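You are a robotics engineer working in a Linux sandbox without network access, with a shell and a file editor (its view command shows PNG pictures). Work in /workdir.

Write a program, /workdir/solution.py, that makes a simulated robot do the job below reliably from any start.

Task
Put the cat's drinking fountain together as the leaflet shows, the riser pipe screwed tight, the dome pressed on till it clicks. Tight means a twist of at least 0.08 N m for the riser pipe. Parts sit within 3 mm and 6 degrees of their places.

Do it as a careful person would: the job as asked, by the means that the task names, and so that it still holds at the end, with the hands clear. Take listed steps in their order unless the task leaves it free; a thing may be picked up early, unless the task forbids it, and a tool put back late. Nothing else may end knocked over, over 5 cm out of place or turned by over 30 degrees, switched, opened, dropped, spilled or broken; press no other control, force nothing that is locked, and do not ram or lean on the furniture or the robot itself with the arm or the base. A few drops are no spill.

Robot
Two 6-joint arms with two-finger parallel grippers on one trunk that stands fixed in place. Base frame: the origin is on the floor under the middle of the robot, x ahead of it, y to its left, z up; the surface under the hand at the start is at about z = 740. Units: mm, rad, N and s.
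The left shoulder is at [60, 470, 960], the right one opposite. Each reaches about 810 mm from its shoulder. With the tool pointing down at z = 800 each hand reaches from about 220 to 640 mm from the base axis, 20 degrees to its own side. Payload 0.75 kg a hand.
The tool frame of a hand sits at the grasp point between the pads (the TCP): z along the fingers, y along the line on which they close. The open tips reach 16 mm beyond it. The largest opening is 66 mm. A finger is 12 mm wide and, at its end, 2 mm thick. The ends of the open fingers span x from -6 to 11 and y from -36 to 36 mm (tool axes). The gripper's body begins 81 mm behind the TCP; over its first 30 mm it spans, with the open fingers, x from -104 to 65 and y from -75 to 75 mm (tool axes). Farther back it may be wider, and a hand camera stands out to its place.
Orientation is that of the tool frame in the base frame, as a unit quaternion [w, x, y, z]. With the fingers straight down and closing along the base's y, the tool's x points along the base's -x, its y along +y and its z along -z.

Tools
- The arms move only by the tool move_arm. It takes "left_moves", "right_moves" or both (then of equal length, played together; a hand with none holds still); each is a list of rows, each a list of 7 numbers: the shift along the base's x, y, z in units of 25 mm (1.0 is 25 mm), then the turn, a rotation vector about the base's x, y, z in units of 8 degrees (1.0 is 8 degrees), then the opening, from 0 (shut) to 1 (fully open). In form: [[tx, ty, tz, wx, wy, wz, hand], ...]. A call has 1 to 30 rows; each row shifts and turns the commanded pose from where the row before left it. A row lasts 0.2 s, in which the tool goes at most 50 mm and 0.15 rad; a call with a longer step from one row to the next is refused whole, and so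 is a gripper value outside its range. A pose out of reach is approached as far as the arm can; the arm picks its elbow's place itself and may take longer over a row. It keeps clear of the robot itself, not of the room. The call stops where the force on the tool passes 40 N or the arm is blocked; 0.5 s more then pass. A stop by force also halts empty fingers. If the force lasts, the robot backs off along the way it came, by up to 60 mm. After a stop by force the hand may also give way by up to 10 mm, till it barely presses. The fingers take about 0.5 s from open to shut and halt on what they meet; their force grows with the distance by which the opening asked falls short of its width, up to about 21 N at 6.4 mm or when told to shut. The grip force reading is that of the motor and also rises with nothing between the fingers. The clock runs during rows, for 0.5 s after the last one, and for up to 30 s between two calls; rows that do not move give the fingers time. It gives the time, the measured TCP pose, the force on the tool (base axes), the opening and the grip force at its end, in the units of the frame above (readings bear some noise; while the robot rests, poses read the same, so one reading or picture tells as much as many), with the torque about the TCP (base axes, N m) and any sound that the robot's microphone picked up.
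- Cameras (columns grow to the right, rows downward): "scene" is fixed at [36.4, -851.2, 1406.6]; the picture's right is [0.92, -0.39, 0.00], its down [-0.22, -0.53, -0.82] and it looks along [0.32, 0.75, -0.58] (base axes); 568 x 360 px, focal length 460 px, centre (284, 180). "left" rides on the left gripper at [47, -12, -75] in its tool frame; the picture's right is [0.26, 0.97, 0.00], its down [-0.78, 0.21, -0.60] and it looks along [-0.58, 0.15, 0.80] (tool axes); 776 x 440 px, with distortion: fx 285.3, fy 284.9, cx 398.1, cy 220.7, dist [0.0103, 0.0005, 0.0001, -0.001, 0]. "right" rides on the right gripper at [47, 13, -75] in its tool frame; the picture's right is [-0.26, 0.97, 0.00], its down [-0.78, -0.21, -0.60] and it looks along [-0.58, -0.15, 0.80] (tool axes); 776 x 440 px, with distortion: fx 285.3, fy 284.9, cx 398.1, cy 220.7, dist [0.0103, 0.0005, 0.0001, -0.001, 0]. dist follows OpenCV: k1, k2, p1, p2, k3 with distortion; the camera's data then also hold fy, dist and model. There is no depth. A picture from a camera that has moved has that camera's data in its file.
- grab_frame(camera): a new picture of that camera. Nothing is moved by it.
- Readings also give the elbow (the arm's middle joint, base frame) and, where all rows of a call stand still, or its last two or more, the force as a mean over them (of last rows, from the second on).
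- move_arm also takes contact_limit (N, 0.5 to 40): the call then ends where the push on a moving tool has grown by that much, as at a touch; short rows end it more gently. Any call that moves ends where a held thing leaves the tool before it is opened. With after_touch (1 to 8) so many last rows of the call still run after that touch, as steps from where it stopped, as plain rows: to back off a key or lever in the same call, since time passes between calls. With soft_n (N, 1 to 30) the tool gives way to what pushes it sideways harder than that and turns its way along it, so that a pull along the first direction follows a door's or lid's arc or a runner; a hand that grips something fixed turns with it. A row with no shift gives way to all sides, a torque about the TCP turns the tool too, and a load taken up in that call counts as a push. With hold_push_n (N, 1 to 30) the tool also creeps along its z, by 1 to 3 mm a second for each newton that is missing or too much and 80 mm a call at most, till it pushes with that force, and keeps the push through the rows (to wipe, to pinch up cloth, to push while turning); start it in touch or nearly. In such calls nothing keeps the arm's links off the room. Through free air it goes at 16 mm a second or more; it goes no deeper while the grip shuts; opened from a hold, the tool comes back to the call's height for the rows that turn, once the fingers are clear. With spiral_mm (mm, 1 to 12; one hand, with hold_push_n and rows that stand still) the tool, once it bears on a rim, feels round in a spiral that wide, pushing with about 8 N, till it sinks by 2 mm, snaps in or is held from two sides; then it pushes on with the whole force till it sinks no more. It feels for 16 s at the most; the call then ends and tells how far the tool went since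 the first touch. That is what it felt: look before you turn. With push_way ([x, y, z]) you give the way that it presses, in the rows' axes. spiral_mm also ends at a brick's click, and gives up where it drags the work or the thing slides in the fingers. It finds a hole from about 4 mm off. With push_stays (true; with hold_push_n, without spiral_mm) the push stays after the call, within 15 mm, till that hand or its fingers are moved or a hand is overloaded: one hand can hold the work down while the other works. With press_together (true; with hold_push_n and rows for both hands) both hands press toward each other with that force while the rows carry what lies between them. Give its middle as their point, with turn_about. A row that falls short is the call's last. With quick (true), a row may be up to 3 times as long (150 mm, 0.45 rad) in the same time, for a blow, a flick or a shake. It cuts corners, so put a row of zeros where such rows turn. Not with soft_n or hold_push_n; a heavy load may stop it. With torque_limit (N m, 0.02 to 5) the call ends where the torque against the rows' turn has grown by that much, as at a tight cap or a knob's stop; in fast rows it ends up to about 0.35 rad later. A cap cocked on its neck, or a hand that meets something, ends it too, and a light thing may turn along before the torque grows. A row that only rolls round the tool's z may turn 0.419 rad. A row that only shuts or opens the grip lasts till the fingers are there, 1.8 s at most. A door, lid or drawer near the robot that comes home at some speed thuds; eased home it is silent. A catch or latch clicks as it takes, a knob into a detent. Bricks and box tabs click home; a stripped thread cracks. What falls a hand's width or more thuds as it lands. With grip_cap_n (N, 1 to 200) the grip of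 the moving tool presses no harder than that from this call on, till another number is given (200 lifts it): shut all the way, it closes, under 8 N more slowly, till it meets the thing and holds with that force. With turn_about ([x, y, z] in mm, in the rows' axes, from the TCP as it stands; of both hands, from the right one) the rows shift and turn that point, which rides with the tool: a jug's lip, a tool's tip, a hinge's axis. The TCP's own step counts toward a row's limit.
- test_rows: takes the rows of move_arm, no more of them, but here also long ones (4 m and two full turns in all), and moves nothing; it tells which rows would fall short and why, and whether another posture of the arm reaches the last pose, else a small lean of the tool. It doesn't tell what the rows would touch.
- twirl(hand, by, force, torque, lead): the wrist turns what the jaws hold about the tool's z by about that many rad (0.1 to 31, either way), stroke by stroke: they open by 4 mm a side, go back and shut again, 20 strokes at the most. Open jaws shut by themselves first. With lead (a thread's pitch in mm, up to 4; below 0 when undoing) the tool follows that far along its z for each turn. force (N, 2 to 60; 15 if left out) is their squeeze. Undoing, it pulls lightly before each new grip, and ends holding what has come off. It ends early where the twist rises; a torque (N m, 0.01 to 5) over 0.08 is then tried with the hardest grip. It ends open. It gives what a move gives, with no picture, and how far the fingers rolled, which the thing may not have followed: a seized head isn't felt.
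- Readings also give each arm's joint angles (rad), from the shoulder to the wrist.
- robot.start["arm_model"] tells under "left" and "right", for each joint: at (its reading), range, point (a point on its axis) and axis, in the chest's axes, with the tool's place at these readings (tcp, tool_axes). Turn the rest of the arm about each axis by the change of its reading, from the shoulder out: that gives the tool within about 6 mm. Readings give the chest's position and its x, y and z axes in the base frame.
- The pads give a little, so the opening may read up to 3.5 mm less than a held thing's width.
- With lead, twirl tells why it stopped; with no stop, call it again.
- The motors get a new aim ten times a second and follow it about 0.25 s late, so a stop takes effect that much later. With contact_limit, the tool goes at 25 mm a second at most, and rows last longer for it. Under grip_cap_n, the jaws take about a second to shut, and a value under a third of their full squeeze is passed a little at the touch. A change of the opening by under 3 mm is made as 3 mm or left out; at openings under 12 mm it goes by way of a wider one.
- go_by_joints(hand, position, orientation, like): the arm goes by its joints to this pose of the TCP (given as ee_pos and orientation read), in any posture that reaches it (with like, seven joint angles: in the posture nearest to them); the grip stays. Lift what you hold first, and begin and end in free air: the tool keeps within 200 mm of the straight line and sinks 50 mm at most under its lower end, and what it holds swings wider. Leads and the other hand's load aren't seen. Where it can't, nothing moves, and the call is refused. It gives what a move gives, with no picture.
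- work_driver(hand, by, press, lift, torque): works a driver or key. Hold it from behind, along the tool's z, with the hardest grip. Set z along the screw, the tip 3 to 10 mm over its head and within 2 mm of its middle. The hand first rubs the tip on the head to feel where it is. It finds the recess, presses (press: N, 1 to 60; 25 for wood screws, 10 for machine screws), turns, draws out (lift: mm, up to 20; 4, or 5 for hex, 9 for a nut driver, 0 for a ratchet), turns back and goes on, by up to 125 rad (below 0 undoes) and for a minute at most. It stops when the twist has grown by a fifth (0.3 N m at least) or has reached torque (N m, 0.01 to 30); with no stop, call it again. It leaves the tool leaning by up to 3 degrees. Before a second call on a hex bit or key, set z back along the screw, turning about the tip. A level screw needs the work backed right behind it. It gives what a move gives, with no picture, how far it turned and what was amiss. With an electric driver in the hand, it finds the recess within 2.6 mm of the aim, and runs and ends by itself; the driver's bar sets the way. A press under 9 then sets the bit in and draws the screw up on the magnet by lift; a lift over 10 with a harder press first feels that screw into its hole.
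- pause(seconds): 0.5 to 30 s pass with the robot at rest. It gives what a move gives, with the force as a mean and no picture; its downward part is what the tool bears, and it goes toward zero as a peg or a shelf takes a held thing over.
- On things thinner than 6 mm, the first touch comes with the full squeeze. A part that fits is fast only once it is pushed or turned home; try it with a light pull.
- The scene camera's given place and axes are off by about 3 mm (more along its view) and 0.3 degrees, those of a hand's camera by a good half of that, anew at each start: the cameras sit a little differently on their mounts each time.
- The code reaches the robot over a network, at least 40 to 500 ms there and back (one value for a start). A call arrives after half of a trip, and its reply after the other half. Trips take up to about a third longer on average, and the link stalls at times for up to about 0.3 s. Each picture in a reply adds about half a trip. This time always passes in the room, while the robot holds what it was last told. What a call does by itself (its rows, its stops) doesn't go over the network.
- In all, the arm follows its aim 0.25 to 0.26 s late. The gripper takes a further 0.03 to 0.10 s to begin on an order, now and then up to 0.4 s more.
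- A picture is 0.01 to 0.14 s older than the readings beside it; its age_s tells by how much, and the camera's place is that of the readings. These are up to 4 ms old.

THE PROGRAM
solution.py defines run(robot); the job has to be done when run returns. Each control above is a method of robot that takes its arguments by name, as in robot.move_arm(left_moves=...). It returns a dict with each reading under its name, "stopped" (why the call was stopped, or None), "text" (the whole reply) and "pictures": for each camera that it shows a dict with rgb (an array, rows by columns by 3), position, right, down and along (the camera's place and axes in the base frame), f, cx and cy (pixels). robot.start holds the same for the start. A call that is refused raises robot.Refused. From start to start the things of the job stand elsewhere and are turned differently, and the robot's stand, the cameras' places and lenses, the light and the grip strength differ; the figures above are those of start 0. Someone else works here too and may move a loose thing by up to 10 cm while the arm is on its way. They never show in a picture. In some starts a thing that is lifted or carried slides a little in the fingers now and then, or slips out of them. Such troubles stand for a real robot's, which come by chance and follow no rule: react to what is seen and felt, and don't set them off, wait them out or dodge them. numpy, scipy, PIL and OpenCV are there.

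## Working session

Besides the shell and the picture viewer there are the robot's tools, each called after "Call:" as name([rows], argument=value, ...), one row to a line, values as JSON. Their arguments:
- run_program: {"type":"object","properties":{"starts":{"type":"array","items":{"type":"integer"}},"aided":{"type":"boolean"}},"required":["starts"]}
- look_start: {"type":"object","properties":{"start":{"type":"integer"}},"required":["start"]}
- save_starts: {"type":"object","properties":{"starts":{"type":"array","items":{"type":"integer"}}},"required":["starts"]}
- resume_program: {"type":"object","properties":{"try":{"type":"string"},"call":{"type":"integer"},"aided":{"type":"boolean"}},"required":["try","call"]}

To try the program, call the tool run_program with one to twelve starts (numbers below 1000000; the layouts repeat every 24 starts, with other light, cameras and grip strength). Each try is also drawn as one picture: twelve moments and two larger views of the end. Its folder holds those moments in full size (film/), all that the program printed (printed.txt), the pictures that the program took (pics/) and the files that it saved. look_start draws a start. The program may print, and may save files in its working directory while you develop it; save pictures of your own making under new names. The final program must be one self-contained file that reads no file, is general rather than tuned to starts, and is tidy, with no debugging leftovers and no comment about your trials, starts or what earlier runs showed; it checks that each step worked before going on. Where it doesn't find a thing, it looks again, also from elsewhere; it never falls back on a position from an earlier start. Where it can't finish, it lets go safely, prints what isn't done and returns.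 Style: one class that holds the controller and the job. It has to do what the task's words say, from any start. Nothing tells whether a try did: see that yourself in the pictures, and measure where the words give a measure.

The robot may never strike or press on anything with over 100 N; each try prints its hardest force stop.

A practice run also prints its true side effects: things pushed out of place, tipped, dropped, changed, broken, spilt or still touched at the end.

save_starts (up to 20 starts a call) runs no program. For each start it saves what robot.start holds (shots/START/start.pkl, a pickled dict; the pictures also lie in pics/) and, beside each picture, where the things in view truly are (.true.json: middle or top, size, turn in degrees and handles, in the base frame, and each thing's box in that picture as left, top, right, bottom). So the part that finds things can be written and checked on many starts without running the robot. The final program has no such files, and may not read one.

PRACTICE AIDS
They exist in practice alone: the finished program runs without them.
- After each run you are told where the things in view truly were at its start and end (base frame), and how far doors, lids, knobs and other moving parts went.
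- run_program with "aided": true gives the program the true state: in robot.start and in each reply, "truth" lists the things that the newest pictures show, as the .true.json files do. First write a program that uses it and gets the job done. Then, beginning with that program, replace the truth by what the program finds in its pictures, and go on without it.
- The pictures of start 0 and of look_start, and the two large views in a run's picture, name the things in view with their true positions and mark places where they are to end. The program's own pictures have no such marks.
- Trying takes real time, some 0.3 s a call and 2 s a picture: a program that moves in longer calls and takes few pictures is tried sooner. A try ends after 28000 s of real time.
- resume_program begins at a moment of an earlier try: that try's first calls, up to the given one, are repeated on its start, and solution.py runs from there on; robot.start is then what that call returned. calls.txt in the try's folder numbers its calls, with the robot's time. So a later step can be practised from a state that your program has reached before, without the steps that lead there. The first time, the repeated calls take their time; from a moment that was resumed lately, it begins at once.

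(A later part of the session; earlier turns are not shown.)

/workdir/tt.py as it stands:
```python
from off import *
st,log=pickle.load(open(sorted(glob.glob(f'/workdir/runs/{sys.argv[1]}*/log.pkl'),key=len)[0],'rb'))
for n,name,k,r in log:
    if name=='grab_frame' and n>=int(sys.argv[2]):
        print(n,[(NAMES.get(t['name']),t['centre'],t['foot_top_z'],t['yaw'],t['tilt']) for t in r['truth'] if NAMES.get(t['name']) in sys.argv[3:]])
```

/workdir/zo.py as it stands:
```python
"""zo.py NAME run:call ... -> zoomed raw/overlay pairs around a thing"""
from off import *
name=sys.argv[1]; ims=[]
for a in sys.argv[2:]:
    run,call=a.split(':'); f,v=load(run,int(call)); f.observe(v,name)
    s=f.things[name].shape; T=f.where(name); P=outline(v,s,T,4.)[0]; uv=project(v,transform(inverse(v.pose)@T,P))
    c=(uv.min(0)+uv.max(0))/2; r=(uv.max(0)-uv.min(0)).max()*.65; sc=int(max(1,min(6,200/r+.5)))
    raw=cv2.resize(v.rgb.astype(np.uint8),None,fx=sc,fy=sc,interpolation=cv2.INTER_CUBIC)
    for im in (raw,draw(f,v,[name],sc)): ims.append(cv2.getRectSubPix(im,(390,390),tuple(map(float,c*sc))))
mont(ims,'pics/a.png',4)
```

View /workdir/pics/a.png

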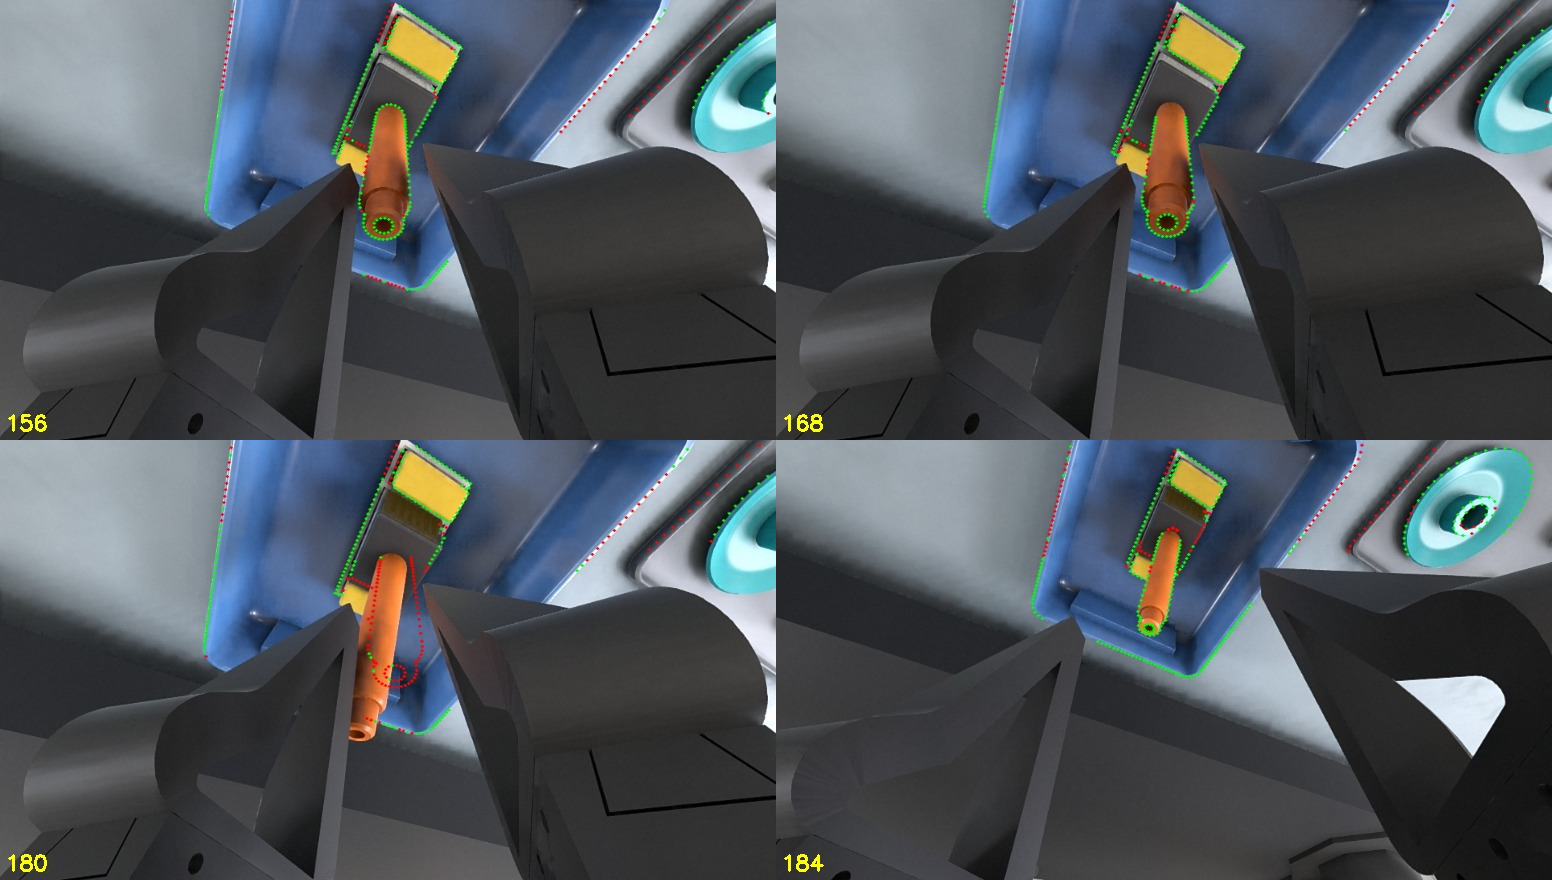

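```bash
cd /workdir && awk '/=== filter 1/,/=== put filter 1/' runs/033_start25/log.txt | grep -v "left at\|right at" | cut -c1-150; python tt.py 033_start25 271 filter | head -6;  python tt.py 033_start12 214 filter | head -3; python zo.py "filter 1" 033_start25:275 033_start25:281 033_start12:216 033_start25:287; awk '/=== foam 2/,/=== pipe/' runs/033_start15/log.txt | grep "off seat\|tuck" | head -3;  awk '/=== put foam 1/,/=== foam 2/' runs/033_start15/log.txt | grep "off seat\|tuck";  awk '/=== put filter 1/,/=== filter 2/' runs/033_start15/log.txt | grep "off seat\|tuck"; awk '/=== put filter 2/,/=== dish/' runs/033_start16/log.txt | grep "off seat\|tuck"; awk '/=== put filter 2/,/=== dish/' runs/033_start17/log.txt | grep "off seat\|tuck"
```

```text
=== filter 1 at call 271, t 534.6
   plan filter 1 left cost 47 lean 0.26 seat [55.   0.   4.6] 0.0 room 20.7 1.6
   plan filter 1 left cost 47 lean 0.26 seat [55.   0.   4.6] 0.0 room 20.7 1.6
   [273] left saw filter 1:240/1.00 filter 2:130/0.89 S 2 cam [-0.   0.2  0.   0.  -0.1 -0. ]
   [275] left saw filter 2:94/0.84 S 1 cam [-0.1  0.2  0.1  0.  -0.   0. ]
   [275] NOT SEEN filter 1
   [276] left grip 61.0 gap 61.0 0.1
   plan filter 1 left cost 28 lean 0.35 seat [55.   0.   4.6] 0.0 room 21.6 4.9
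   [279] left saw basin:107/0.97 deck:388/0.97 saucer:30/0.97 pipe:29/1.00 S 7 cam [-0.4  0.  -0.4  0.2  0.1 -0. ]
   plan filter 1 left cost 28 lean 0.35 seat [55.   0.   4.6] 0.0 room 21.6 4.9
   [281] left saw filter 2:143/0.88 S 2 cam [ 0.3  0.4  0.1  0.  -0.1  0. ]
   [281] NOT SEEN filter 1
   [283] left saw filter 2:107/1.00 S 1 cam [ 0.1 -0.1 -0.2 -0.  -0.  -0. ]
   [285] left saw basin:17/0.59 deck:23/0.96 filter 2:86/0.91 S 1 cam [-0.1  0.1  0.2 -0.   0.  -0.1]
   [285] left saw filter 1:89/0.92 S 0 cam [-0. -0.  0.  0. -0. -0.]
   plan filter 1 left cost 29 lean 0.35 seat [55.   0.   4.6] 0.0 room 16.3 4.9
   [287] left saw filter 1:234/0.94 filter 2:99/0.90 S 4 cam [-0.   0.1 -0.3  0.1 -0.1  0. ]
   [289] left saw filter 1:265/0.94 filter 2:59/0.81 S 3 cam [ 0.1  0.1  0.1  0.1 -0.1 -0. ]
   [291] left grip 0 gap 44.2 11.0
   [294] left saw filter 1:257/1.00 filter 2:118/0.88 S 1 cam [-0.   0.1  0.   0.  -0.   0. ]
      truth pipe [351.0, -11.0, 826.0] [778.0, 873.0] 134.0 0 err [-2.5  2.2  1.5] 81.6
      truth deck [352.0, -11.0, 790.0] [782.0, 799.0] -173.0 0 err [-3.1  2.   1.4] -0.5
      truth filter 1 [495.0, 219.0, 805.0] [797.0, 813.0] -86.0 1 err [-2.   2.4  0.7] -0.5
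=== put filter 1 at call 294, t 581.4
271 [('filter', [502.0, 350.0, 751.0], [744.0, 759.0], -93.0, 0), ('filter', [502.0, 273.0, 751.0], [744.0, 759.0], -87.0, 0)]
273 [('filter', [502.0, 350.0, 751.0], [744.0, 759.0], -93.0, 0), ('filter', [502.0, 273.0, 751.0], [744.0, 759.0], -87.0, 0)]
275 [('filter', [502.0, 350.0, 751.0], [744.0, 759.0], -93.0, 0), ('filter', [493.0, 217.0, 751.0], [744.0, 759.0], -87.0, 0)]
279 [('filter', [502.0, 350.0, 751.0], [744.0, 759.0], -93.0, 0), ('filter', [493.0, 217.0, 751.0], [744.0, 759.0], -87.0, 0)]
281 [('filter', [502.0, 350.0, 751.0], [744.0, 759.0], -93.0, 0), ('filter', [493.0, 217.0, 751.0], [744.0, 759.0], -87.0, 0)]
283 [('filter', [502.0, 350.0, 751.0], [744.0, 759.0], -93.0, 0), ('filter', [493.0, 217.0, 751.0], [744.0, 759.0], -87.0, 0)]
214 [('filter', [502.0, 300.0, 751.0], [744.0, 759.0], -93.0, 0), ('filter', [502.0, 223.0, 751.0], [744.0, 759.0], -87.0, 0)]
216 [('filter', [502.0, 300.0, 751.0], [744.0, 759.0], -93.0, 0), ('filter', [537.0, 151.0, 751.0], [744.0, 759.0], -92.0, 0)]
218 [('filter', [502.0, 300.0, 751.0], [744.0, 759.0], -93.0, 0), ('filter', [537.0, 151.0, 751.0], [744.0, 759.0], -92.0, 0)]
    tuck foam 2 9 0
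      foam 2 off seat [-1.5  0.1  2.5  0.5 -0.1 -0.3]
      foam 2 off seat [-0.5  0.   1.4  0.2  0.2 -1.1]
    tuck foam 1 9 0
      foam 1 off seat [ 0.6 -2.  10.3 -1.6  0.5  0.8]
    tuck foam 1 9 1
      foam 1 off seat [ 0.7 -0.   2.3  0.8  0.1 -1. ]
      foam 1 off seat [ 1.2 -0.3  1.5 -0.  -0.  -0.2]
    tuck filter 1 4.2 0
      filter 1 off seat [11.1  3.5  5.  -0.4 -1.1  0.8]
    tuck filter 1 4.2 1
      filter 1 off seat [ 5.1 -3.2  4.9 -0.6 -1.1  0.1]
    tuck filter 1 4.2 2
      filter 1 off seat [ 0.7 -1.1  1.9 -0.5 -0.4 -0.2]
    tuck filter 1 4.2 3
      filter 1 off seat [ 0.6 -1.2  1.5 -1.6 -0.7 -0.2]
      filter 1 off seat [ 0.5 -1.3  0.7 -1.3 -0.3 -0.4]
    tuck filter 2 4.2 0
      filter 2 off seat [ 2.7 -1.3  2.5 -0.5 -2.8  0.1]
    tuck filter 2 4.2 1
      filter 2 off seat [ 1.8 -5.1  5.9 -1.2  0.1  0.1]
    tuck filter 2 4.2 2
      filter 2 off seat [ 0.8 -0.9  2.7 -0.6 -2.   0. ]
    tuck filter 2 4.2 3
      filter 2 off seat [ 0.6 -1.   1.3 -0.4 -0.   0. ]
      filter 2 off seat [ 0.6 -0.7  1.3 -0.4  0.2  0.1]
    tuck filter 2 4.2 0
      filter 2 off seat [ 1.1 -0.2  1.7 -1.3  0.3  0.4]
    tuck filter 2 4.2 1
      filter 2 off seat [ 3.8 -4.6  4.4 -0.8 -1.   0. ]
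    tuck filter 2 4.2 2
      filter 2 off seat [ 2.4 -1.3  1.1 -1.   0.2 -0.2]
      filter 2 off seat [ 0.8 -0.3  0.8 -1.5  0.1  0.2]Exception ignored on flushing sys.stdout:
BrokenPipeError: [Errno 32] Broken pipe
```

```bash
cd /workdir; ls; wc -l src/*
```

```text
ba.py
ba2.py
base_ex.py
build.py
data.py
dev.py
dev1.py
e1.py
ed.py
ev.py
kin.py
mo.py
mont.py
off.py
old
par.json
pics
rep.sh
runs
shapes.py
shots
solution.py
src
start0
sub.py
summ.py
summ.txt
t1.py
t10.py
t11.py
t12.py
t13.py
t14.py
t15.py
t16.py
t2.py
t3.py
t4.py
t5.py
t6.py
t7.py
t8.py
t9.py
tr.pkl
tt.py
util.py
vis.py
zo.py
  175 src/a_geometry.py
  148 src/b_shapes.py
  246 src/c_vision.py
  312 src/k_class.py
  122 src/m_motion.py
  153 src/p_job.py
  257 src/q_parts.py
   32 src/z_run.py
 1445 total
```

```bash
cd /workdir; cat src/q_parts.py
```

```text
    # ------------------------------------------------------------------------------------------- parts

    def plan_grip(self, name):
        """The easiest hand, hold and seat for a part that leave the fingers room at both ends."""
        thing = self.things[name]
        task, start, base = thing.task, self.where(name), self.where(thing.task.on)
        taken = [self.things[other].seat[:3, 3] for other in self.done if self.things[other].task is task]
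        seats = [upright(*place, turn) for place in task.seats if not any(np.allclose(place, other) for other in taken)
                 for turn in (ROUND[::2] if thing.shape.is_round else (0, np.pi))]
        ways = []
        for hand, yaw, lean in product(HANDS, task.yaws, task.leans):
            grip = upright(0, 0, thing.higher, yaw) @ pointing_down(task.hold, 0, lean) @ pose(-task.pad)
            if self.reaches(hand, start @ grip, .03) and self.reaches(hand, raised(start @ grip, 25), .01):
                q = self.joints_for(hand, start @ grip)
                for seat in seats:
                    if all(self.reaches(hand, raised(base @ seat @ grip, h), .03) for h in (0, task.gates[0].height + 20)):
                        r = self.joints_for(hand, base @ seat @ grip)
                        cost = (60 * abs(lean - task.leans[0]) + 20 * (lean < task.leans[0])
                                + sum(3 * abs(joints[5]) + 10 * abs(joints[3]) + 10 / joints[2] for joints in (q, r)))
                        ways.append(Record(cost=cost, hand=hand, grip=grip, seat=seat))
        best = None
        for way in sorted(ways, key=lambda way: way.cost):
            if best and way.cost > best.cost:
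                break
            room = self.room(start @ way.grip, task.width + 8, [name])
            way.opening = task.width + np.clip(2 * room, 8, 16)
            way.cost += 8 * max(0, 5 - min(room, self.room(base @ way.seat @ way.grip, task.width + 6, [name])))
            if not best or way.cost < best.cost:
                best = way
        if not best:
            raise RuntimeError(f"I can't reach the {name}")
        return best

    def look_ahead(self, name):
        """Sights the work with the empty hand, if the other hand saw it last or the part will hide the pipe."""
        way = self.plan_grip(name)
        if way.hand != self.witness:
            self.loosen('basin', [5, 5, 0, 0, 0, .02])
        elif name not in TRAYS.values():
            return
        self.things[name].seat, self.arms[way.hand].opening = way.seat, FULL_OPENING
        T = self.seat(name, self.things[name].task.gates[0].height + 10) @ way.grip
        for height in (903, 940, 970):
            self.travel(way.hand, within_reach(way.hand, raised(T, height - T[2, 3])))
            if self.sight(way.hand, 'pipe' if 'pipe' in self.done else 'basin'):
                return
        raise RuntimeError(f"I can't see where the {name} goes")

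    def pick(self, name):
        """Takes a part up and sees how it lies in the fingers; gives the hand, or None if that failed."""
        thing = self.things[name]
        self.find(name)
        self.look_ahead(name)
        self.witness = None
        way = self.approach(name, self.plan_grip)
        hand, thing.seat = way.hand, way.seat
        if not self.take_hold(name, way, thing.task.width, thing.task.force):
            if self.arms[hand].gap > thing.task.width:
                thing.higher = 2.5 - thing.higher
            self.let_go(hand, way.opening)
            return None
        held = inverse(self.tool(hand)) @ self.where(name)
        held[1, 3] = 0
        if name == 'pipe' and not self.known('socket'):
            self.attach('socket', None, self.where(name), np.zeros(6))
        thing.home = self.where(name) if thing.parent is None else thing.home
        self.attach(name, hand, self.tool(hand) @ held, [1, 1, 1, .015, .015, .015])
        self.move(hand, within_reach(hand, raised(self.tool(hand), 25), 592), step=8, free=False)
        self.move(hand, within_reach(hand, raised(self.tool(hand), 30)), step=15)
        self.sight(hand, name)
        return hand

    def seat(self, name, height=0.):
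        """Where a part belongs, or so far above it; what goes over the pipe follows the pipe."""
        thing = self.things[name]
        T = raised(self.where(thing.task.on) @ thing.seat, height)
        if thing.shape.bore:
            pipe = self.where('pipe')
            T[:2, 3] = transform(pipe, (0, 0, min(T[2, 3] - pipe[2, 3], 95)))[:2]
        return T

    def offset_from_seat(self, name):
        T = self.where(name)
        height = T[2, 3] - self.seat(name)[2, 3]
        return difference(T, self.seat(name, height)) + [0, 0, height, 0, 0, 0]

    def holding(self, name, height, aside=(0, 0)):
        """The tool's pose that has a held part so far above its seat."""
        return pose((*aside, 0)) @ self.seat(name, height) @ inverse(self.things[name].offset)

    def line_up(self, hand, name, height):
        """Holds a part over its seat, by sight."""
        for _ in range(4):
            self.move(hand, self.holding(name, height), step=6)
            self.loosen(name, [.2, .2, .2, .003, .003, .003])
            self.sight(hand, name)
            miss = self.offset_from_seat(name)
            if np.linalg.norm(miss[:2]) < 1.5 and np.linalg.norm(miss[3:]) < .015:
                break

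    def tipped(self, name, gate, side, height, inset=0., share=1.):
        """The tool's pose that has a held part's corner on that side lowest, so far above its place and inward of it."""
        corner = np.r_[side * gate.corner, 0]
        turn = share * np.r_[(side * gate.tilt)[::-1] * [-1, 1], 0]
        T = self.seat(name, height) @ pose(corner - inset * np.r_[side, 0], rot(turn)) @ pose(-corner)
        return T @ inverse(self.things[name].offset)

    def tuck(self, hand, name, gate, attempt):
        """Dips one corner of a held part into a close fit, slides it up to the side and rights it."""
        def ease(side):
            T = self.tipped(name, gate, side, gate.height, gate.inset)
            return (min(self.room(T, self.arms[hand].gap, [name]), 3) + 10 * self.reaches(hand, T, .03)
                    + self.joints_for(hand, T)[2] + .03 * (seat[:2, 3] @ seat[:2, :2] @ side))

        seat = self.things[name].seat
        side = sorted(map(np.array, product((1, -1), repeat=2)), key=ease)[-1 - attempt % 2]
        push = 1.4 * np.sign(gate.inset) * self.seat(name)[:3, :2] @ side
        low = gate.height - gate.dip
        self.move(hand, self.tipped(name, gate, side, gate.height + 6, gate.inset), step=8)
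        self.watch(hand, name)
        self.move(hand, self.tipped(name, gate, side, low, gate.inset), step=3, free=False)
        self.move(hand, self.tipped(name, gate, side, low), step=2, free=False, push=push)
        self.move(hand, self.tipped(name, gate, side, low - .5, 0, 0), step=5, free=False, push=push)

    def watch(self, hand, name):
        """Sees how a held part lies now, and where the basin stands."""
        self.loosen(name, [.4, .4, .4, .01, .01, .01])
        self.loosen('basin', [.3, .3, 0, 0, 0, .003])
        return self.sight(hand, name)

    def lower_past(self, hand, name, gate):
        """Gets a held part past a height at which it may catch."""
        for attempt in range(5):
            if gate.inset:
                self.tuck(hand, name, gate, attempt)
            else:
                self.line_up(hand, name, gate.height + (gate.back - 1 if attempt else 5))
            self.move(hand, self.holding(name, max(gate.height - 8, -3)), step=3, free=False)
            self.watch(hand, name)
            if self.offset_from_seat(name)[2] < gate.height - 2.5:
                return True
            self.move(hand, raised(self.tool(hand), gate.back), step=3, free=False)
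        return False

    def put(self, hand, name):
        """Carries a held part over and lowers it onto its seat."""
        gates = self.things[name].task.gates
        self.travel(hand, self.holding(name, gates[0].height + 20))
        self.watch(hand, name)
        if not all(self.lower_past(hand, name, gate) for gate in gates):
            return False
        if name != 'pipe':
            self.move(hand, self.holding(name, -3), step=4, free=False)
        return True

    def twist(self, hand, grip, rolls):
        """Rolls the hand on to these angles from a pose; gives the mean of the twist read at each."""
        readings = []
        for roll in rolls:
            self.move(hand, raised(grip, -roll * PITCH / 6.28) @ pose(rotation=rot_z(roll)), step=20, free=False)
            readings.append(-self.tool(hand)[:3, 2] @ self.reply[hand + '_wrist_torque'])
        return np.mean(readings)

    def screw(self, hand, name):
        """Turns the pipe home, stroke by stroke, in a grip that slips before the thread would strip."""
        self.attach(name, 'pump', self.where(name), [1, 1, 1, .02, .02, .02])
        steps, friction, force = .1 * np.arange(1, 6), [], 16
        for _ in range(8):
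            self.grip(hand, 26)
            for _ in range(2):
                grip = pointing_down(transform(self.where(name), self.things[name].task.hold)) @ pose((0, 0, -PAD[2]))
                grip = grip @ pose(rotation=rot_z(-2.4 - self.joints_for(hand, grip)[5]))
                self.move(hand, grip @ pose(rotation=rot_z(-.4)))
                self.loosen(name, [.3, .3, 1, .01, .01, 0])
                if not self.sight(hand, name):
                    return False
                if np.linalg.norm(transform(self.where(name), (0, 0, 82)) - self.tool(hand)[:3, 3]) < 3:
                    break
            friction.append(self.twist(hand, grip, steps[::2] - .5))
            self.grip(hand, 0, force)
            for roll in np.arange(1, 5) * 1.15:
                if self.twist(hand, grip, [roll]) > np.mean(friction) + .07:
                    twist = self.twist(hand, grip, roll + steps) - np.mean(friction)
                    if twist > TIGHT + .025:
                        return True
                    if twist > TIGHT - .01:
                        force += 3
                        break
        return False

    def press(self, hand, name):
        """Presses on the dome with the shut fingertips, harder and harder, till it clicks."""
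        yaw = yaw_of(self.tool(hand)) + np.pi
        touch = pointing_down(transform(self.where(name), (0, 0, 22)), yaw) @ pose((-PAD[0], 0, -TIP))
        self.arms[hand].opening = 0
        self.move(hand, raised(touch, 15), step=8)
        self.move(hand, raised(touch, 4), step=4)
        self.move(hand, touch, step=3, free=False)
        for force in (10, 16, 21, 26, 30, 30):
            if not self.clicked:
                self.take_readings(self.robot.move_arm(**{hand + '_moves': [[0] * 7] * 8}, hold_push_n=force))
        self.move(hand, raised(touch, 50), step=8)

    def release(self, hand, name):
        thing = self.things[name]
        self.attach(name, thing.task.on, self.where(name), [1, 1, 1, .02, .02, .02])
        self.loosen('basin', [.5, .5, 0, 0, 0, .004])
        self.let_go(hand, min(thing.task.width + 7, FULL_OPENING))

    def put_back(self, hand, name):
        """Stands a held part where it was taken from."""
        thing = self.things[name]
        self.travel(hand, raised(thing.home @ inverse(thing.offset), 20))
        self.watch(hand, name)
        self.move(hand, raised(thing.home @ inverse(thing.offset), -2), step=4, free=False)
        self.attach(name, None, thing.home, [2, 2, .3, .002, .002, .03])
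        self.let_go(hand, min(thing.task.width + 12, FULL_OPENING))

    def seated(self, hand, name):
        """Whether a part that was let go is seen in its place."""
        self.arms[hand].opening = FULL_OPENING
        for rise in (25, 40):
            self.move(hand, within_reach(hand, raised(self.tool(hand), rise)))
            if self.sight(hand, name):
                self.witness, miss = hand, self.offset_from_seat(name)
                return (np.linalg.norm(miss[:2]) < 2.8 and abs(miss[2]) < 3 + 2 * (name == 'dome')
                        and np.linalg.norm(miss[3:]) < min(.1, 2 / self.things[name].shape.radius))
        return False

    def fit_in(self, name):
        """One go at a part, from where it lies to its place; tells whether it is fitted."""
        hand = self.pick(name)
        if not hand:
            return False
        self.clicked = False
        if not self.put(hand, name):
            self.put_back(hand, name)
            return False
        tight = name != 'pipe' or self.screw(hand, name)
        self.release(hand, name)
        if not self.seated(hand, name):
            return False
        if name == 'dome' and not self.clicked:
            self.press(hand, name)
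            return self.seated(hand, name) and self.clicked
        return tight

    def install(self, name):
        for _ in range(4):
            try:
                if self.fit_in(name):
                    return
            except InterruptedError as setback:
                print(setback)
                self.forget(name)
        raise RuntimeError(f"I can't fit the {name}")
```

```bash
cd /workdir; cat src/k_class.py
```

```text
# -------------------------------------------------------------------------------------------- the job

ORDER = ('basin', 'pump', 'foam 1', 'foam 2', 'pipe', 'deck', 'filter 1', 'filter 2', 'dish', 'spacer', 'saucer', 'dome')
PARTS = ('basin', 'deck', 'dish', 'saucer', 'filter 1', 'filter 2', 'pipe', 'dome', 'foam 1', 'foam 2', 'pump', 'spacer')
TRAYS = {'tray 1': 'deck', 'tray 2': 'dish'}
FOUND_AFTER = {'tray 1': ['deck'], 'tray 2': ['dish'], 'spacer': ['deck', 'dish', 'saucer'], 'dome': ['saucer']}
THINGS = PARTS + tuple(TRAYS) + ('socket',)
JOINTS, FLEX, MOUNT, DRIFT = slice(0, 6), slice(6, 12), slice(12, 18), slice(18, 24)
ARM_SPREAD = np.r_[.02, .02, .02, .05, .03, .035, 0, .0015, .0025, .01, .01, 0, 1.5, 1.5, 1.8, .003, .003, .003,
                   .5, .5, .5, .0015, .0015, .0015]
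PICTURE_SPREAD = np.r_[.1, .1, .15, .0007, .0007, .0007]
OUTLINE_SPREAD = np.r_[.12, .12, .25, .003, .003, .001]
MASSES = {'pump': .07, 'deck': .13, 'dish': .19}
SAFE_HEIGHT = 925.
PITCH, TIGHT = 1.5, .08
PAD = np.array([3.8, 0, 10.])


def pocket(height, length, width):
    """A close fit round a part's foot, met at that height above the seat."""
    size = np.array([length, width])
    return Record(height=height, corner=size / 2, tilt=np.minimum(5.5 / size, .2), inset=2.8, dip=3.8, back=6)


def peg(height, radius):
    """A close fit in a part's bore."""
    return Record(height=height, corner=np.full(2, .7 * radius), tilt=np.full(2, .085), inset=-1.1, dip=2.5, back=6)


def wide(height, back=6):
    """A fit that is met by sight alone; a part that catches is drawn back that far."""
    return Record(height=height, inset=0, back=back)


def task(on, seats, gates, width, hold, force, yaws=(0, np.pi), leans=(0, .1, .2, .3, .4, .5, .6, -.1, -.2), pad=PAD):
    """How a part goes in: its seats on another part, the fits on its way down, and how it is held; the first lean is the best."""
    return Record(on=on, seats=seats, gates=gates, width=width, hold=hold, force=force, yaws=yaws, leans=leans, pad=pad)


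ROUND = np.arange(24) * np.pi / 12
TASKS = {
    'pump': task('basin', [(0, 0, 6)], [pocket(9, 44, 36)], 36, (0, 0, 22), 200),
    'foam': task('basin', [(34.55, 0, 6), (-34.55, 0, 6)], [pocket(9, 16, 34)], 32.5, (0, 0, 21), 5),
    'pipe': task('pump', [(0, 0, 32.4)], [wide(9, back=1)], 16, (0, 0, 72), 200, ROUND, (0,), np.array([0, 0, 10.])),
    'deck': task('basin', [(0, 0, 42)], [wide(91), peg(80, 8.5), wide(20)], 30, (0, 0, 13), 200, ROUND),
    'filter': task('deck', [(55, 0, 4.6), (-55, 0, 4.6)], [pocket(4.2, 45, 90)], 45, (-20, 0, 14), 12,
                   (np.pi / 2, -np.pi / 2), (.26, .35, .45, .55, .18, .1, 0)),
    'dish': task('basin', [(0, 0, 56)], [wide(77), peg(66, 8.5), wide(6)], 29.4, (0, 0, 19), 200, ROUND),
    'spacer': task('dish', [(0, 0, 26)], [wide(51), peg(40, 9)], 27, (0, 0, 13), 15, ROUND),
    'saucer': task('spacer', [(0, 0, 22)], [wide(29), peg(18, 9)], 26.8, (0, 0, 14), 15, ROUND),
    'dome': task('pipe', [(0, 0, 85)], [wide(10)], 39.6, (0, 0, 9), 200, ROUND),
}


class Fountain:
    def __init__(self, robot):
        self.robot = robot
        self.arms = {
            hand: Record(name=hand, slot=24 * k, error=np.zeros(24), q=None, read_bias=np.zeros(6), opening=FULL_OPENING,
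                         calibrated=False,
                         lead=np.c_[np.zeros(6), SLACK], lead_cov=np.array([np.diag([0, (.2 * s) ** 2]) for s in SLACK]))
            for k, hand in enumerate(HANDS)}
        self.things = {name: Record(name=name, slot=48 + 6 * k, shape=SHAPES[name.split()[0]], task=TASKS.get(name.split()[0]),
                                    parent=None, offset=None, seat=None, home=None, higher=0.)
                       for k, name in enumerate(THINGS)}
        self.covariance = np.diag(np.r_[ARM_SPREAD, ARM_SPREAD, np.zeros(6 * len(THINGS))] ** 2)
        self.done, self.clicked, self.witness = [], False, None
        self.take_readings(robot.start)
        for hand, arm in self.arms.items():
            arm.mount = inverse(forward(hand, arm.q)) @ make_view(robot.start['pictures'][hand]).pose
            self.find_aim(hand)

    # ------------------------------------------------------------------------------------------ belief

    def weight(self, hand, q):
        return weight_torque(hand, q, sum(MASSES.get(name, 0) for name, thing in self.things.items() if thing.parent == hand))

    def joint_error(self, hand, q):
        error = self.arms[hand].error
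        return error[JOINTS] + error[FLEX] * (self.weight(hand, q) - USUAL_LOAD)

    def tool(self, hand):
        """Where the tool truly is."""
        arm = self.arms[hand]
        return nudged(forward(hand, arm.q + self.joint_error(hand, arm.q)), arm.error[DRIFT])

    def joints_for(self, hand, T):
        """The joint readings at which the tool truly is at T."""
        q = solve_joints(hand, nudged(T, -self.arms[hand].error[DRIFT]))
        return q - self.joint_error(hand, q - self.arms[hand].error[JOINTS])

    def note_joints(self, hand, q):
        """Takes new joint angles; what was learnt of the error at the old ones fades with the way gone."""
        arm = self.arms[hand]
        if arm.q is not None:
            kept = np.exp(-np.linalg.norm((q - arm.q) * [1, 1, .6, .6, .4, .3]) / .5)
            own = arm.slot + np.arange(24)[DRIFT]
            arm.error[DRIFT] *= kept
            self.covariance[own] *= kept
            self.covariance[:, own] *= kept
            self.covariance[own, own] += (1 - kept ** 2) * ARM_SPREAD[DRIFT] ** 2
        arm.q = q

    def where(self, name):
        if name is None or name in HANDS:
            return self.tool(name) if name else np.eye(4)
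        return self.where(self.things[name].parent) @ self.things[name].offset

    def sensitivity(self, name, point):
        """The twist, at a point, of a tool or thing per change of the belief."""
        rates = np.zeros((6, len(self.covariance)))
        if name in HANDS:
            arm = self.arms[name]
            J = jacobian(name, arm.q + self.joint_error(name, arm.q))
            rates[:, arm.slot:arm.slot + 24] = np.c_[J, J * (self.weight(name, arm.q) - USUAL_LOAD), np.zeros((6, 6)), np.eye(6)]
        elif name:
            thing = self.things[name]
            rates = self.sensitivity(thing.parent, self.where(name)[:3, 3])
            rates[:, thing.slot:thing.slot + 6] = in_axes(self.where(thing.parent))
        return carry_over(point - self.where(name)[:3, 3]) @ rates

    def attach(self, name, parent, T, spread):
        """Believes afresh that a thing is at T, and that it goes along with parent: a hand, a thing or None."""
        thing = self.things[name]
        own = thing.slot + np.arange(6)
        base = self.where(parent)
        axes = in_axes(base)
        thing.parent, thing.offset = parent, inverse(base) @ T
        self.covariance[own] = self.covariance[:, own] = 0
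        self.covariance[np.ix_(own, own)] = axes.T @ np.diag(np.square(spread)) @ axes

    def loosen(self, name, spread):
        """Allows for a thing's having moved."""
        own = self.things[name].slot + np.arange(6)
        axes = in_axes(self.where(self.things[name].parent))
        self.covariance[np.ix_(own, own)] += axes.T @ np.diag(np.square(spread)) @ axes

    def forget(self, name):
        self.things[name].parent = self.things[name].offset = None

    def known(self, name):
        thing = self.things[name]
        return thing.offset is not None and (thing.parent not in self.things or self.known(thing.parent))

    def fingers(self, hand):
        return [(FINGERS[side], self.tool(hand) @ pose((0, side * self.arms[hand].gap / 2, 0))) for side in (1, -1)]

    # ------------------------------------------------------------------------------------------ seeing

    def take_view(self, hand, picture=None):
        arm = self.arms[hand]
        view = make_view(picture or self.robot.grab_frame(camera=hand)['pictures'][hand])
        q = solve_joints(hand, view.pose @ inverse(arm.mount))
        arm.read_bias += .5 * (q - arm.read - arm.read_bias)
        self.note_joints(hand, q)
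        view.hand, view.pose = hand, self.camera(hand)
        rows, columns = view.rgb.shape[:2]
        pixels = np.stack(np.meshgrid(np.arange(2, columns, 4), np.arange(2, rows, 4)), -1).reshape(-1, 2)
        far = np.c_[(pixels - view.centre) / view.focal, np.ones(len(pixels))] * 200
        free = in_sight(view, view.pose, far, [(shape, T, 3.) for shape, T in self.fingers(hand)])
        view.free = cv2.resize(np.float32(free).reshape(-1, len(range(2, columns, 4))), (columns, rows))
        return view

    def camera(self, hand):
        arm = self.arms[hand]
        return self.tool(hand) @ nudged(arm.mount, arm.error[MOUNT])

    def camera_sensitivity(self, hand):
        rates = self.sensitivity(hand, self.camera(hand)[:3, 3])
        rates[:, self.arms[hand].slot + np.arange(24)[MOUNT]] = in_axes(self.tool(hand))
        return rates

    def screens(self, but=()):
        """All that may hide something, with the margins to keep from it."""
        return ([(shape, T, 2.5) for hand in HANDS for shape, T in self.fingers(hand)]
                + [(thing.shape, self.where(name), 1.) for name, thing in self.things.items()
                   if self.known(name) and name not in but and name not in TRAYS])

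    def match(self, view, shapes, poses, rates, screens, starts=None, **options):
        """Fits shapes whose poses depend on the belief by these rates; changes nothing."""
        view.pose = self.camera(view.hand)
        rates = np.vstack([self.camera_sensitivity(view.hand)] + rates)
        covariance = rates @ self.covariance @ rates.T + np.diag(np.r_[PICTURE_SPREAD, np.tile(OUTLINE_SPREAD, len(shapes))] ** 2)
        if starts is None:
            starts = []
            for k, (shape, T) in enumerate(zip(shapes, poses), 1):
                relative = np.zeros((6, len(covariance)))
                relative[:, :6], relative[:, 6 * k:6 * k + 6] = -carry_over(T[:3, 3] - view.pose[:3, 3]), np.eye(6)
                spread = np.sqrt(np.diag(relative @ covariance @ relative.T))
                pixel = np.linalg.norm(T[:3, 3] - view.pose[:3, 3]) / view.focal[0]
                span = 3 * spread[:3].max()
                starts.append(align(view, shape, T, span, min(3 * spread[5], np.pi / 2)) if span > 7 * pixel else T)
        result = fit(view, shapes, poses, starts, covariance, screens, **options)
        result.rates, result.covariance = rates, covariance
        result.sought = [start is not T for start, T in zip(starts, poses)]
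        return result

    def match_things(self, view, names, starts=None, shapes=None):
        poses = [self.where(name) for name in names]
        return self.match(view, shapes or [self.things[name].shape for name in names], poses,
                          [self.sensitivity(name, T[:3, 3]) for name, T in zip(names, poses)], self.screens(names), starts)

    def absorb(self, view, result):
        """Corrects the belief by a match."""
        link = self.covariance @ result.rates.T
        gain = link @ np.linalg.inv(np.eye(len(result.matrix)) + result.matrix @ result.covariance)
        change = gain @ result.vector
        self.covariance -= gain @ result.matrix @ link.T
        self.covariance = (self.covariance + self.covariance.T) / 2
        for arm in self.arms.values():
            arm.error += change[arm.slot:arm.slot + 24]
        for thing in self.things.values():
            if thing.offset is not None:
                thing.offset = nudged(thing.offset, change[thing.slot:thing.slot + 6])
        view.pose = self.camera(view.hand)

    def shown(self, view, name):
        """How many points of a thing's outline the picture should show, and what share of all they are."""
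        T = self.where(name)
        points = outline(view, self.things[name].shape, T, 4.)[0]
        count = in_sight(view, T, points, self.screens([name])).sum()
        return count, count / max(len(points), 1)

    def calibrate_camera(self, view):
        """Tells from the open fingers how the camera sits on its hand."""
        shapes, poses = map(list, zip(*self.fingers(view.hand)))
        rates = [self.sensitivity(view.hand, T[:3, 3]) for T in poses]
        result = self.match(view, shapes, poses, rates, [], poses, reaches=(16, 10, 6, 3.5, 2))
        if min(score.share for score in result.scores) > .75 and result.surprise < 40:
            self.absorb(view, result)
            return True
        return False

    def faces(self, view, name):
        """Whether a thing is seen from near and steep enough to go by."""
        ray = view.pose[:3, 3] - self.where(name)[:3, 3]
        return np.linalg.norm(ray) < min(520, 2.2 * ray[2])

    def observe(self, view, wanted=None):
        """Corrects the belief by the things that the picture shows as expected; tells which these are."""
        names = [name for name in PARTS if self.known(name) and self.shown(view, name)[0] >= 16
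                 and (name == wanted or self.faces(view, name))]
        while names:
            result = self.match_things(view, names)
            shares = [score.share * (score.count >= 12) - (.5 + .16 * sought if name == 'basin' else .7)
                      for name, score, sought in zip(names, result.scores, result.sought)]
            if min(shares) >= 0:
                self.absorb(view, result)
                break
            del names[int(np.argmin(shares))]
        return names

    def ground(self, name, x, y):
        """The height of what a loose thing stands on, and the doubt about it."""
        if name == 'basin' or name in TRAYS:
            return TABLE, .1
        if name in TRAYS.values():
            return TABLE + 4, .3
        trays = [transform(inverse(self.where(tray)), (x, y, TABLE)) for tray in TRAYS if self.known(tray)]
        if any((np.abs(point) < SHAPES['tray'].high).all() for point in trays):
            return TABLE + 4, .3
        return (TABLE, .3) if len(trays) == 2 else (TABLE + 2, 2)

    def detect(self, view, name):
        """Seeks a thing that stands anywhere in the picture."""
        shape = Record(**vars(self.things[name].shape))
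        shape.curves = shape.plain
        self.forget(name)
        if not all(map(self.known, FOUND_AFTER.get(name, ()))):
            return False
        if name in TRAYS:
            places, span = [self.where(TRAYS[name])[:2, 3]], 100
        else:
            places, span = blobs(view, shape, self.screens(), 3), shape.mark[4]
        best = None
        for x, y in places:
            T = align(view, shape, upright(x, y, self.ground(name, x, y)[0]), span, np.pi / 2)
            T[2, 3], doubt = self.ground(name, *T[:2, 3])
            spread = [30, 30, doubt, .002, .002, .3]
            self.attach(name, None, T, spread)
            result = self.match_things(view, [name], [T], [shape])
            score, visible = result.scores[0], self.shown(view, name)[1]
            enough = visible > .4 and score.share > .8 if name in TRAYS else visible > .6 and score.share > .7
            if enough and score.count >= 16 and result.surprise < 30 and not (best and best[0] > score.share):
                best = score.share, T, spread, result
        self.forget(name)
        if best:
            self.attach(name, None, *best[1:3])
            self.absorb(view, best[3])
        return bool(best)

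    def sight(self, hand, name):
        """Takes a picture and tells whether it shows a thing, allowing for its having shifted a little."""
        view = self.take_view(hand)
        if name in self.observe(view, name):
            return True
        if not self.known(name) or self.shown(view, name)[0] < 16:
            return False
        before, trials = self.covariance, []
        for size, least in ((0, .48), (3, .6), (10, .66)):
            tipping = .01 * size * (self.things[name].parent is not None)
            self.covariance = before.copy()
            self.loosen(name, [size, size, 50 * tipping, tipping, tipping, .02 * size])
            result = self.match_things(view, [name])
            trials.append((result.scores[0].share * (result.scores[0].count >= 12) - least, self.covariance, result))
        merit, covariance, result = max(trials, key=lambda trial: trial[0])
        self.covariance = covariance if merit >= 0 else before
        if merit >= 0:
            self.absorb(view, result)
        return merit >= 0
```

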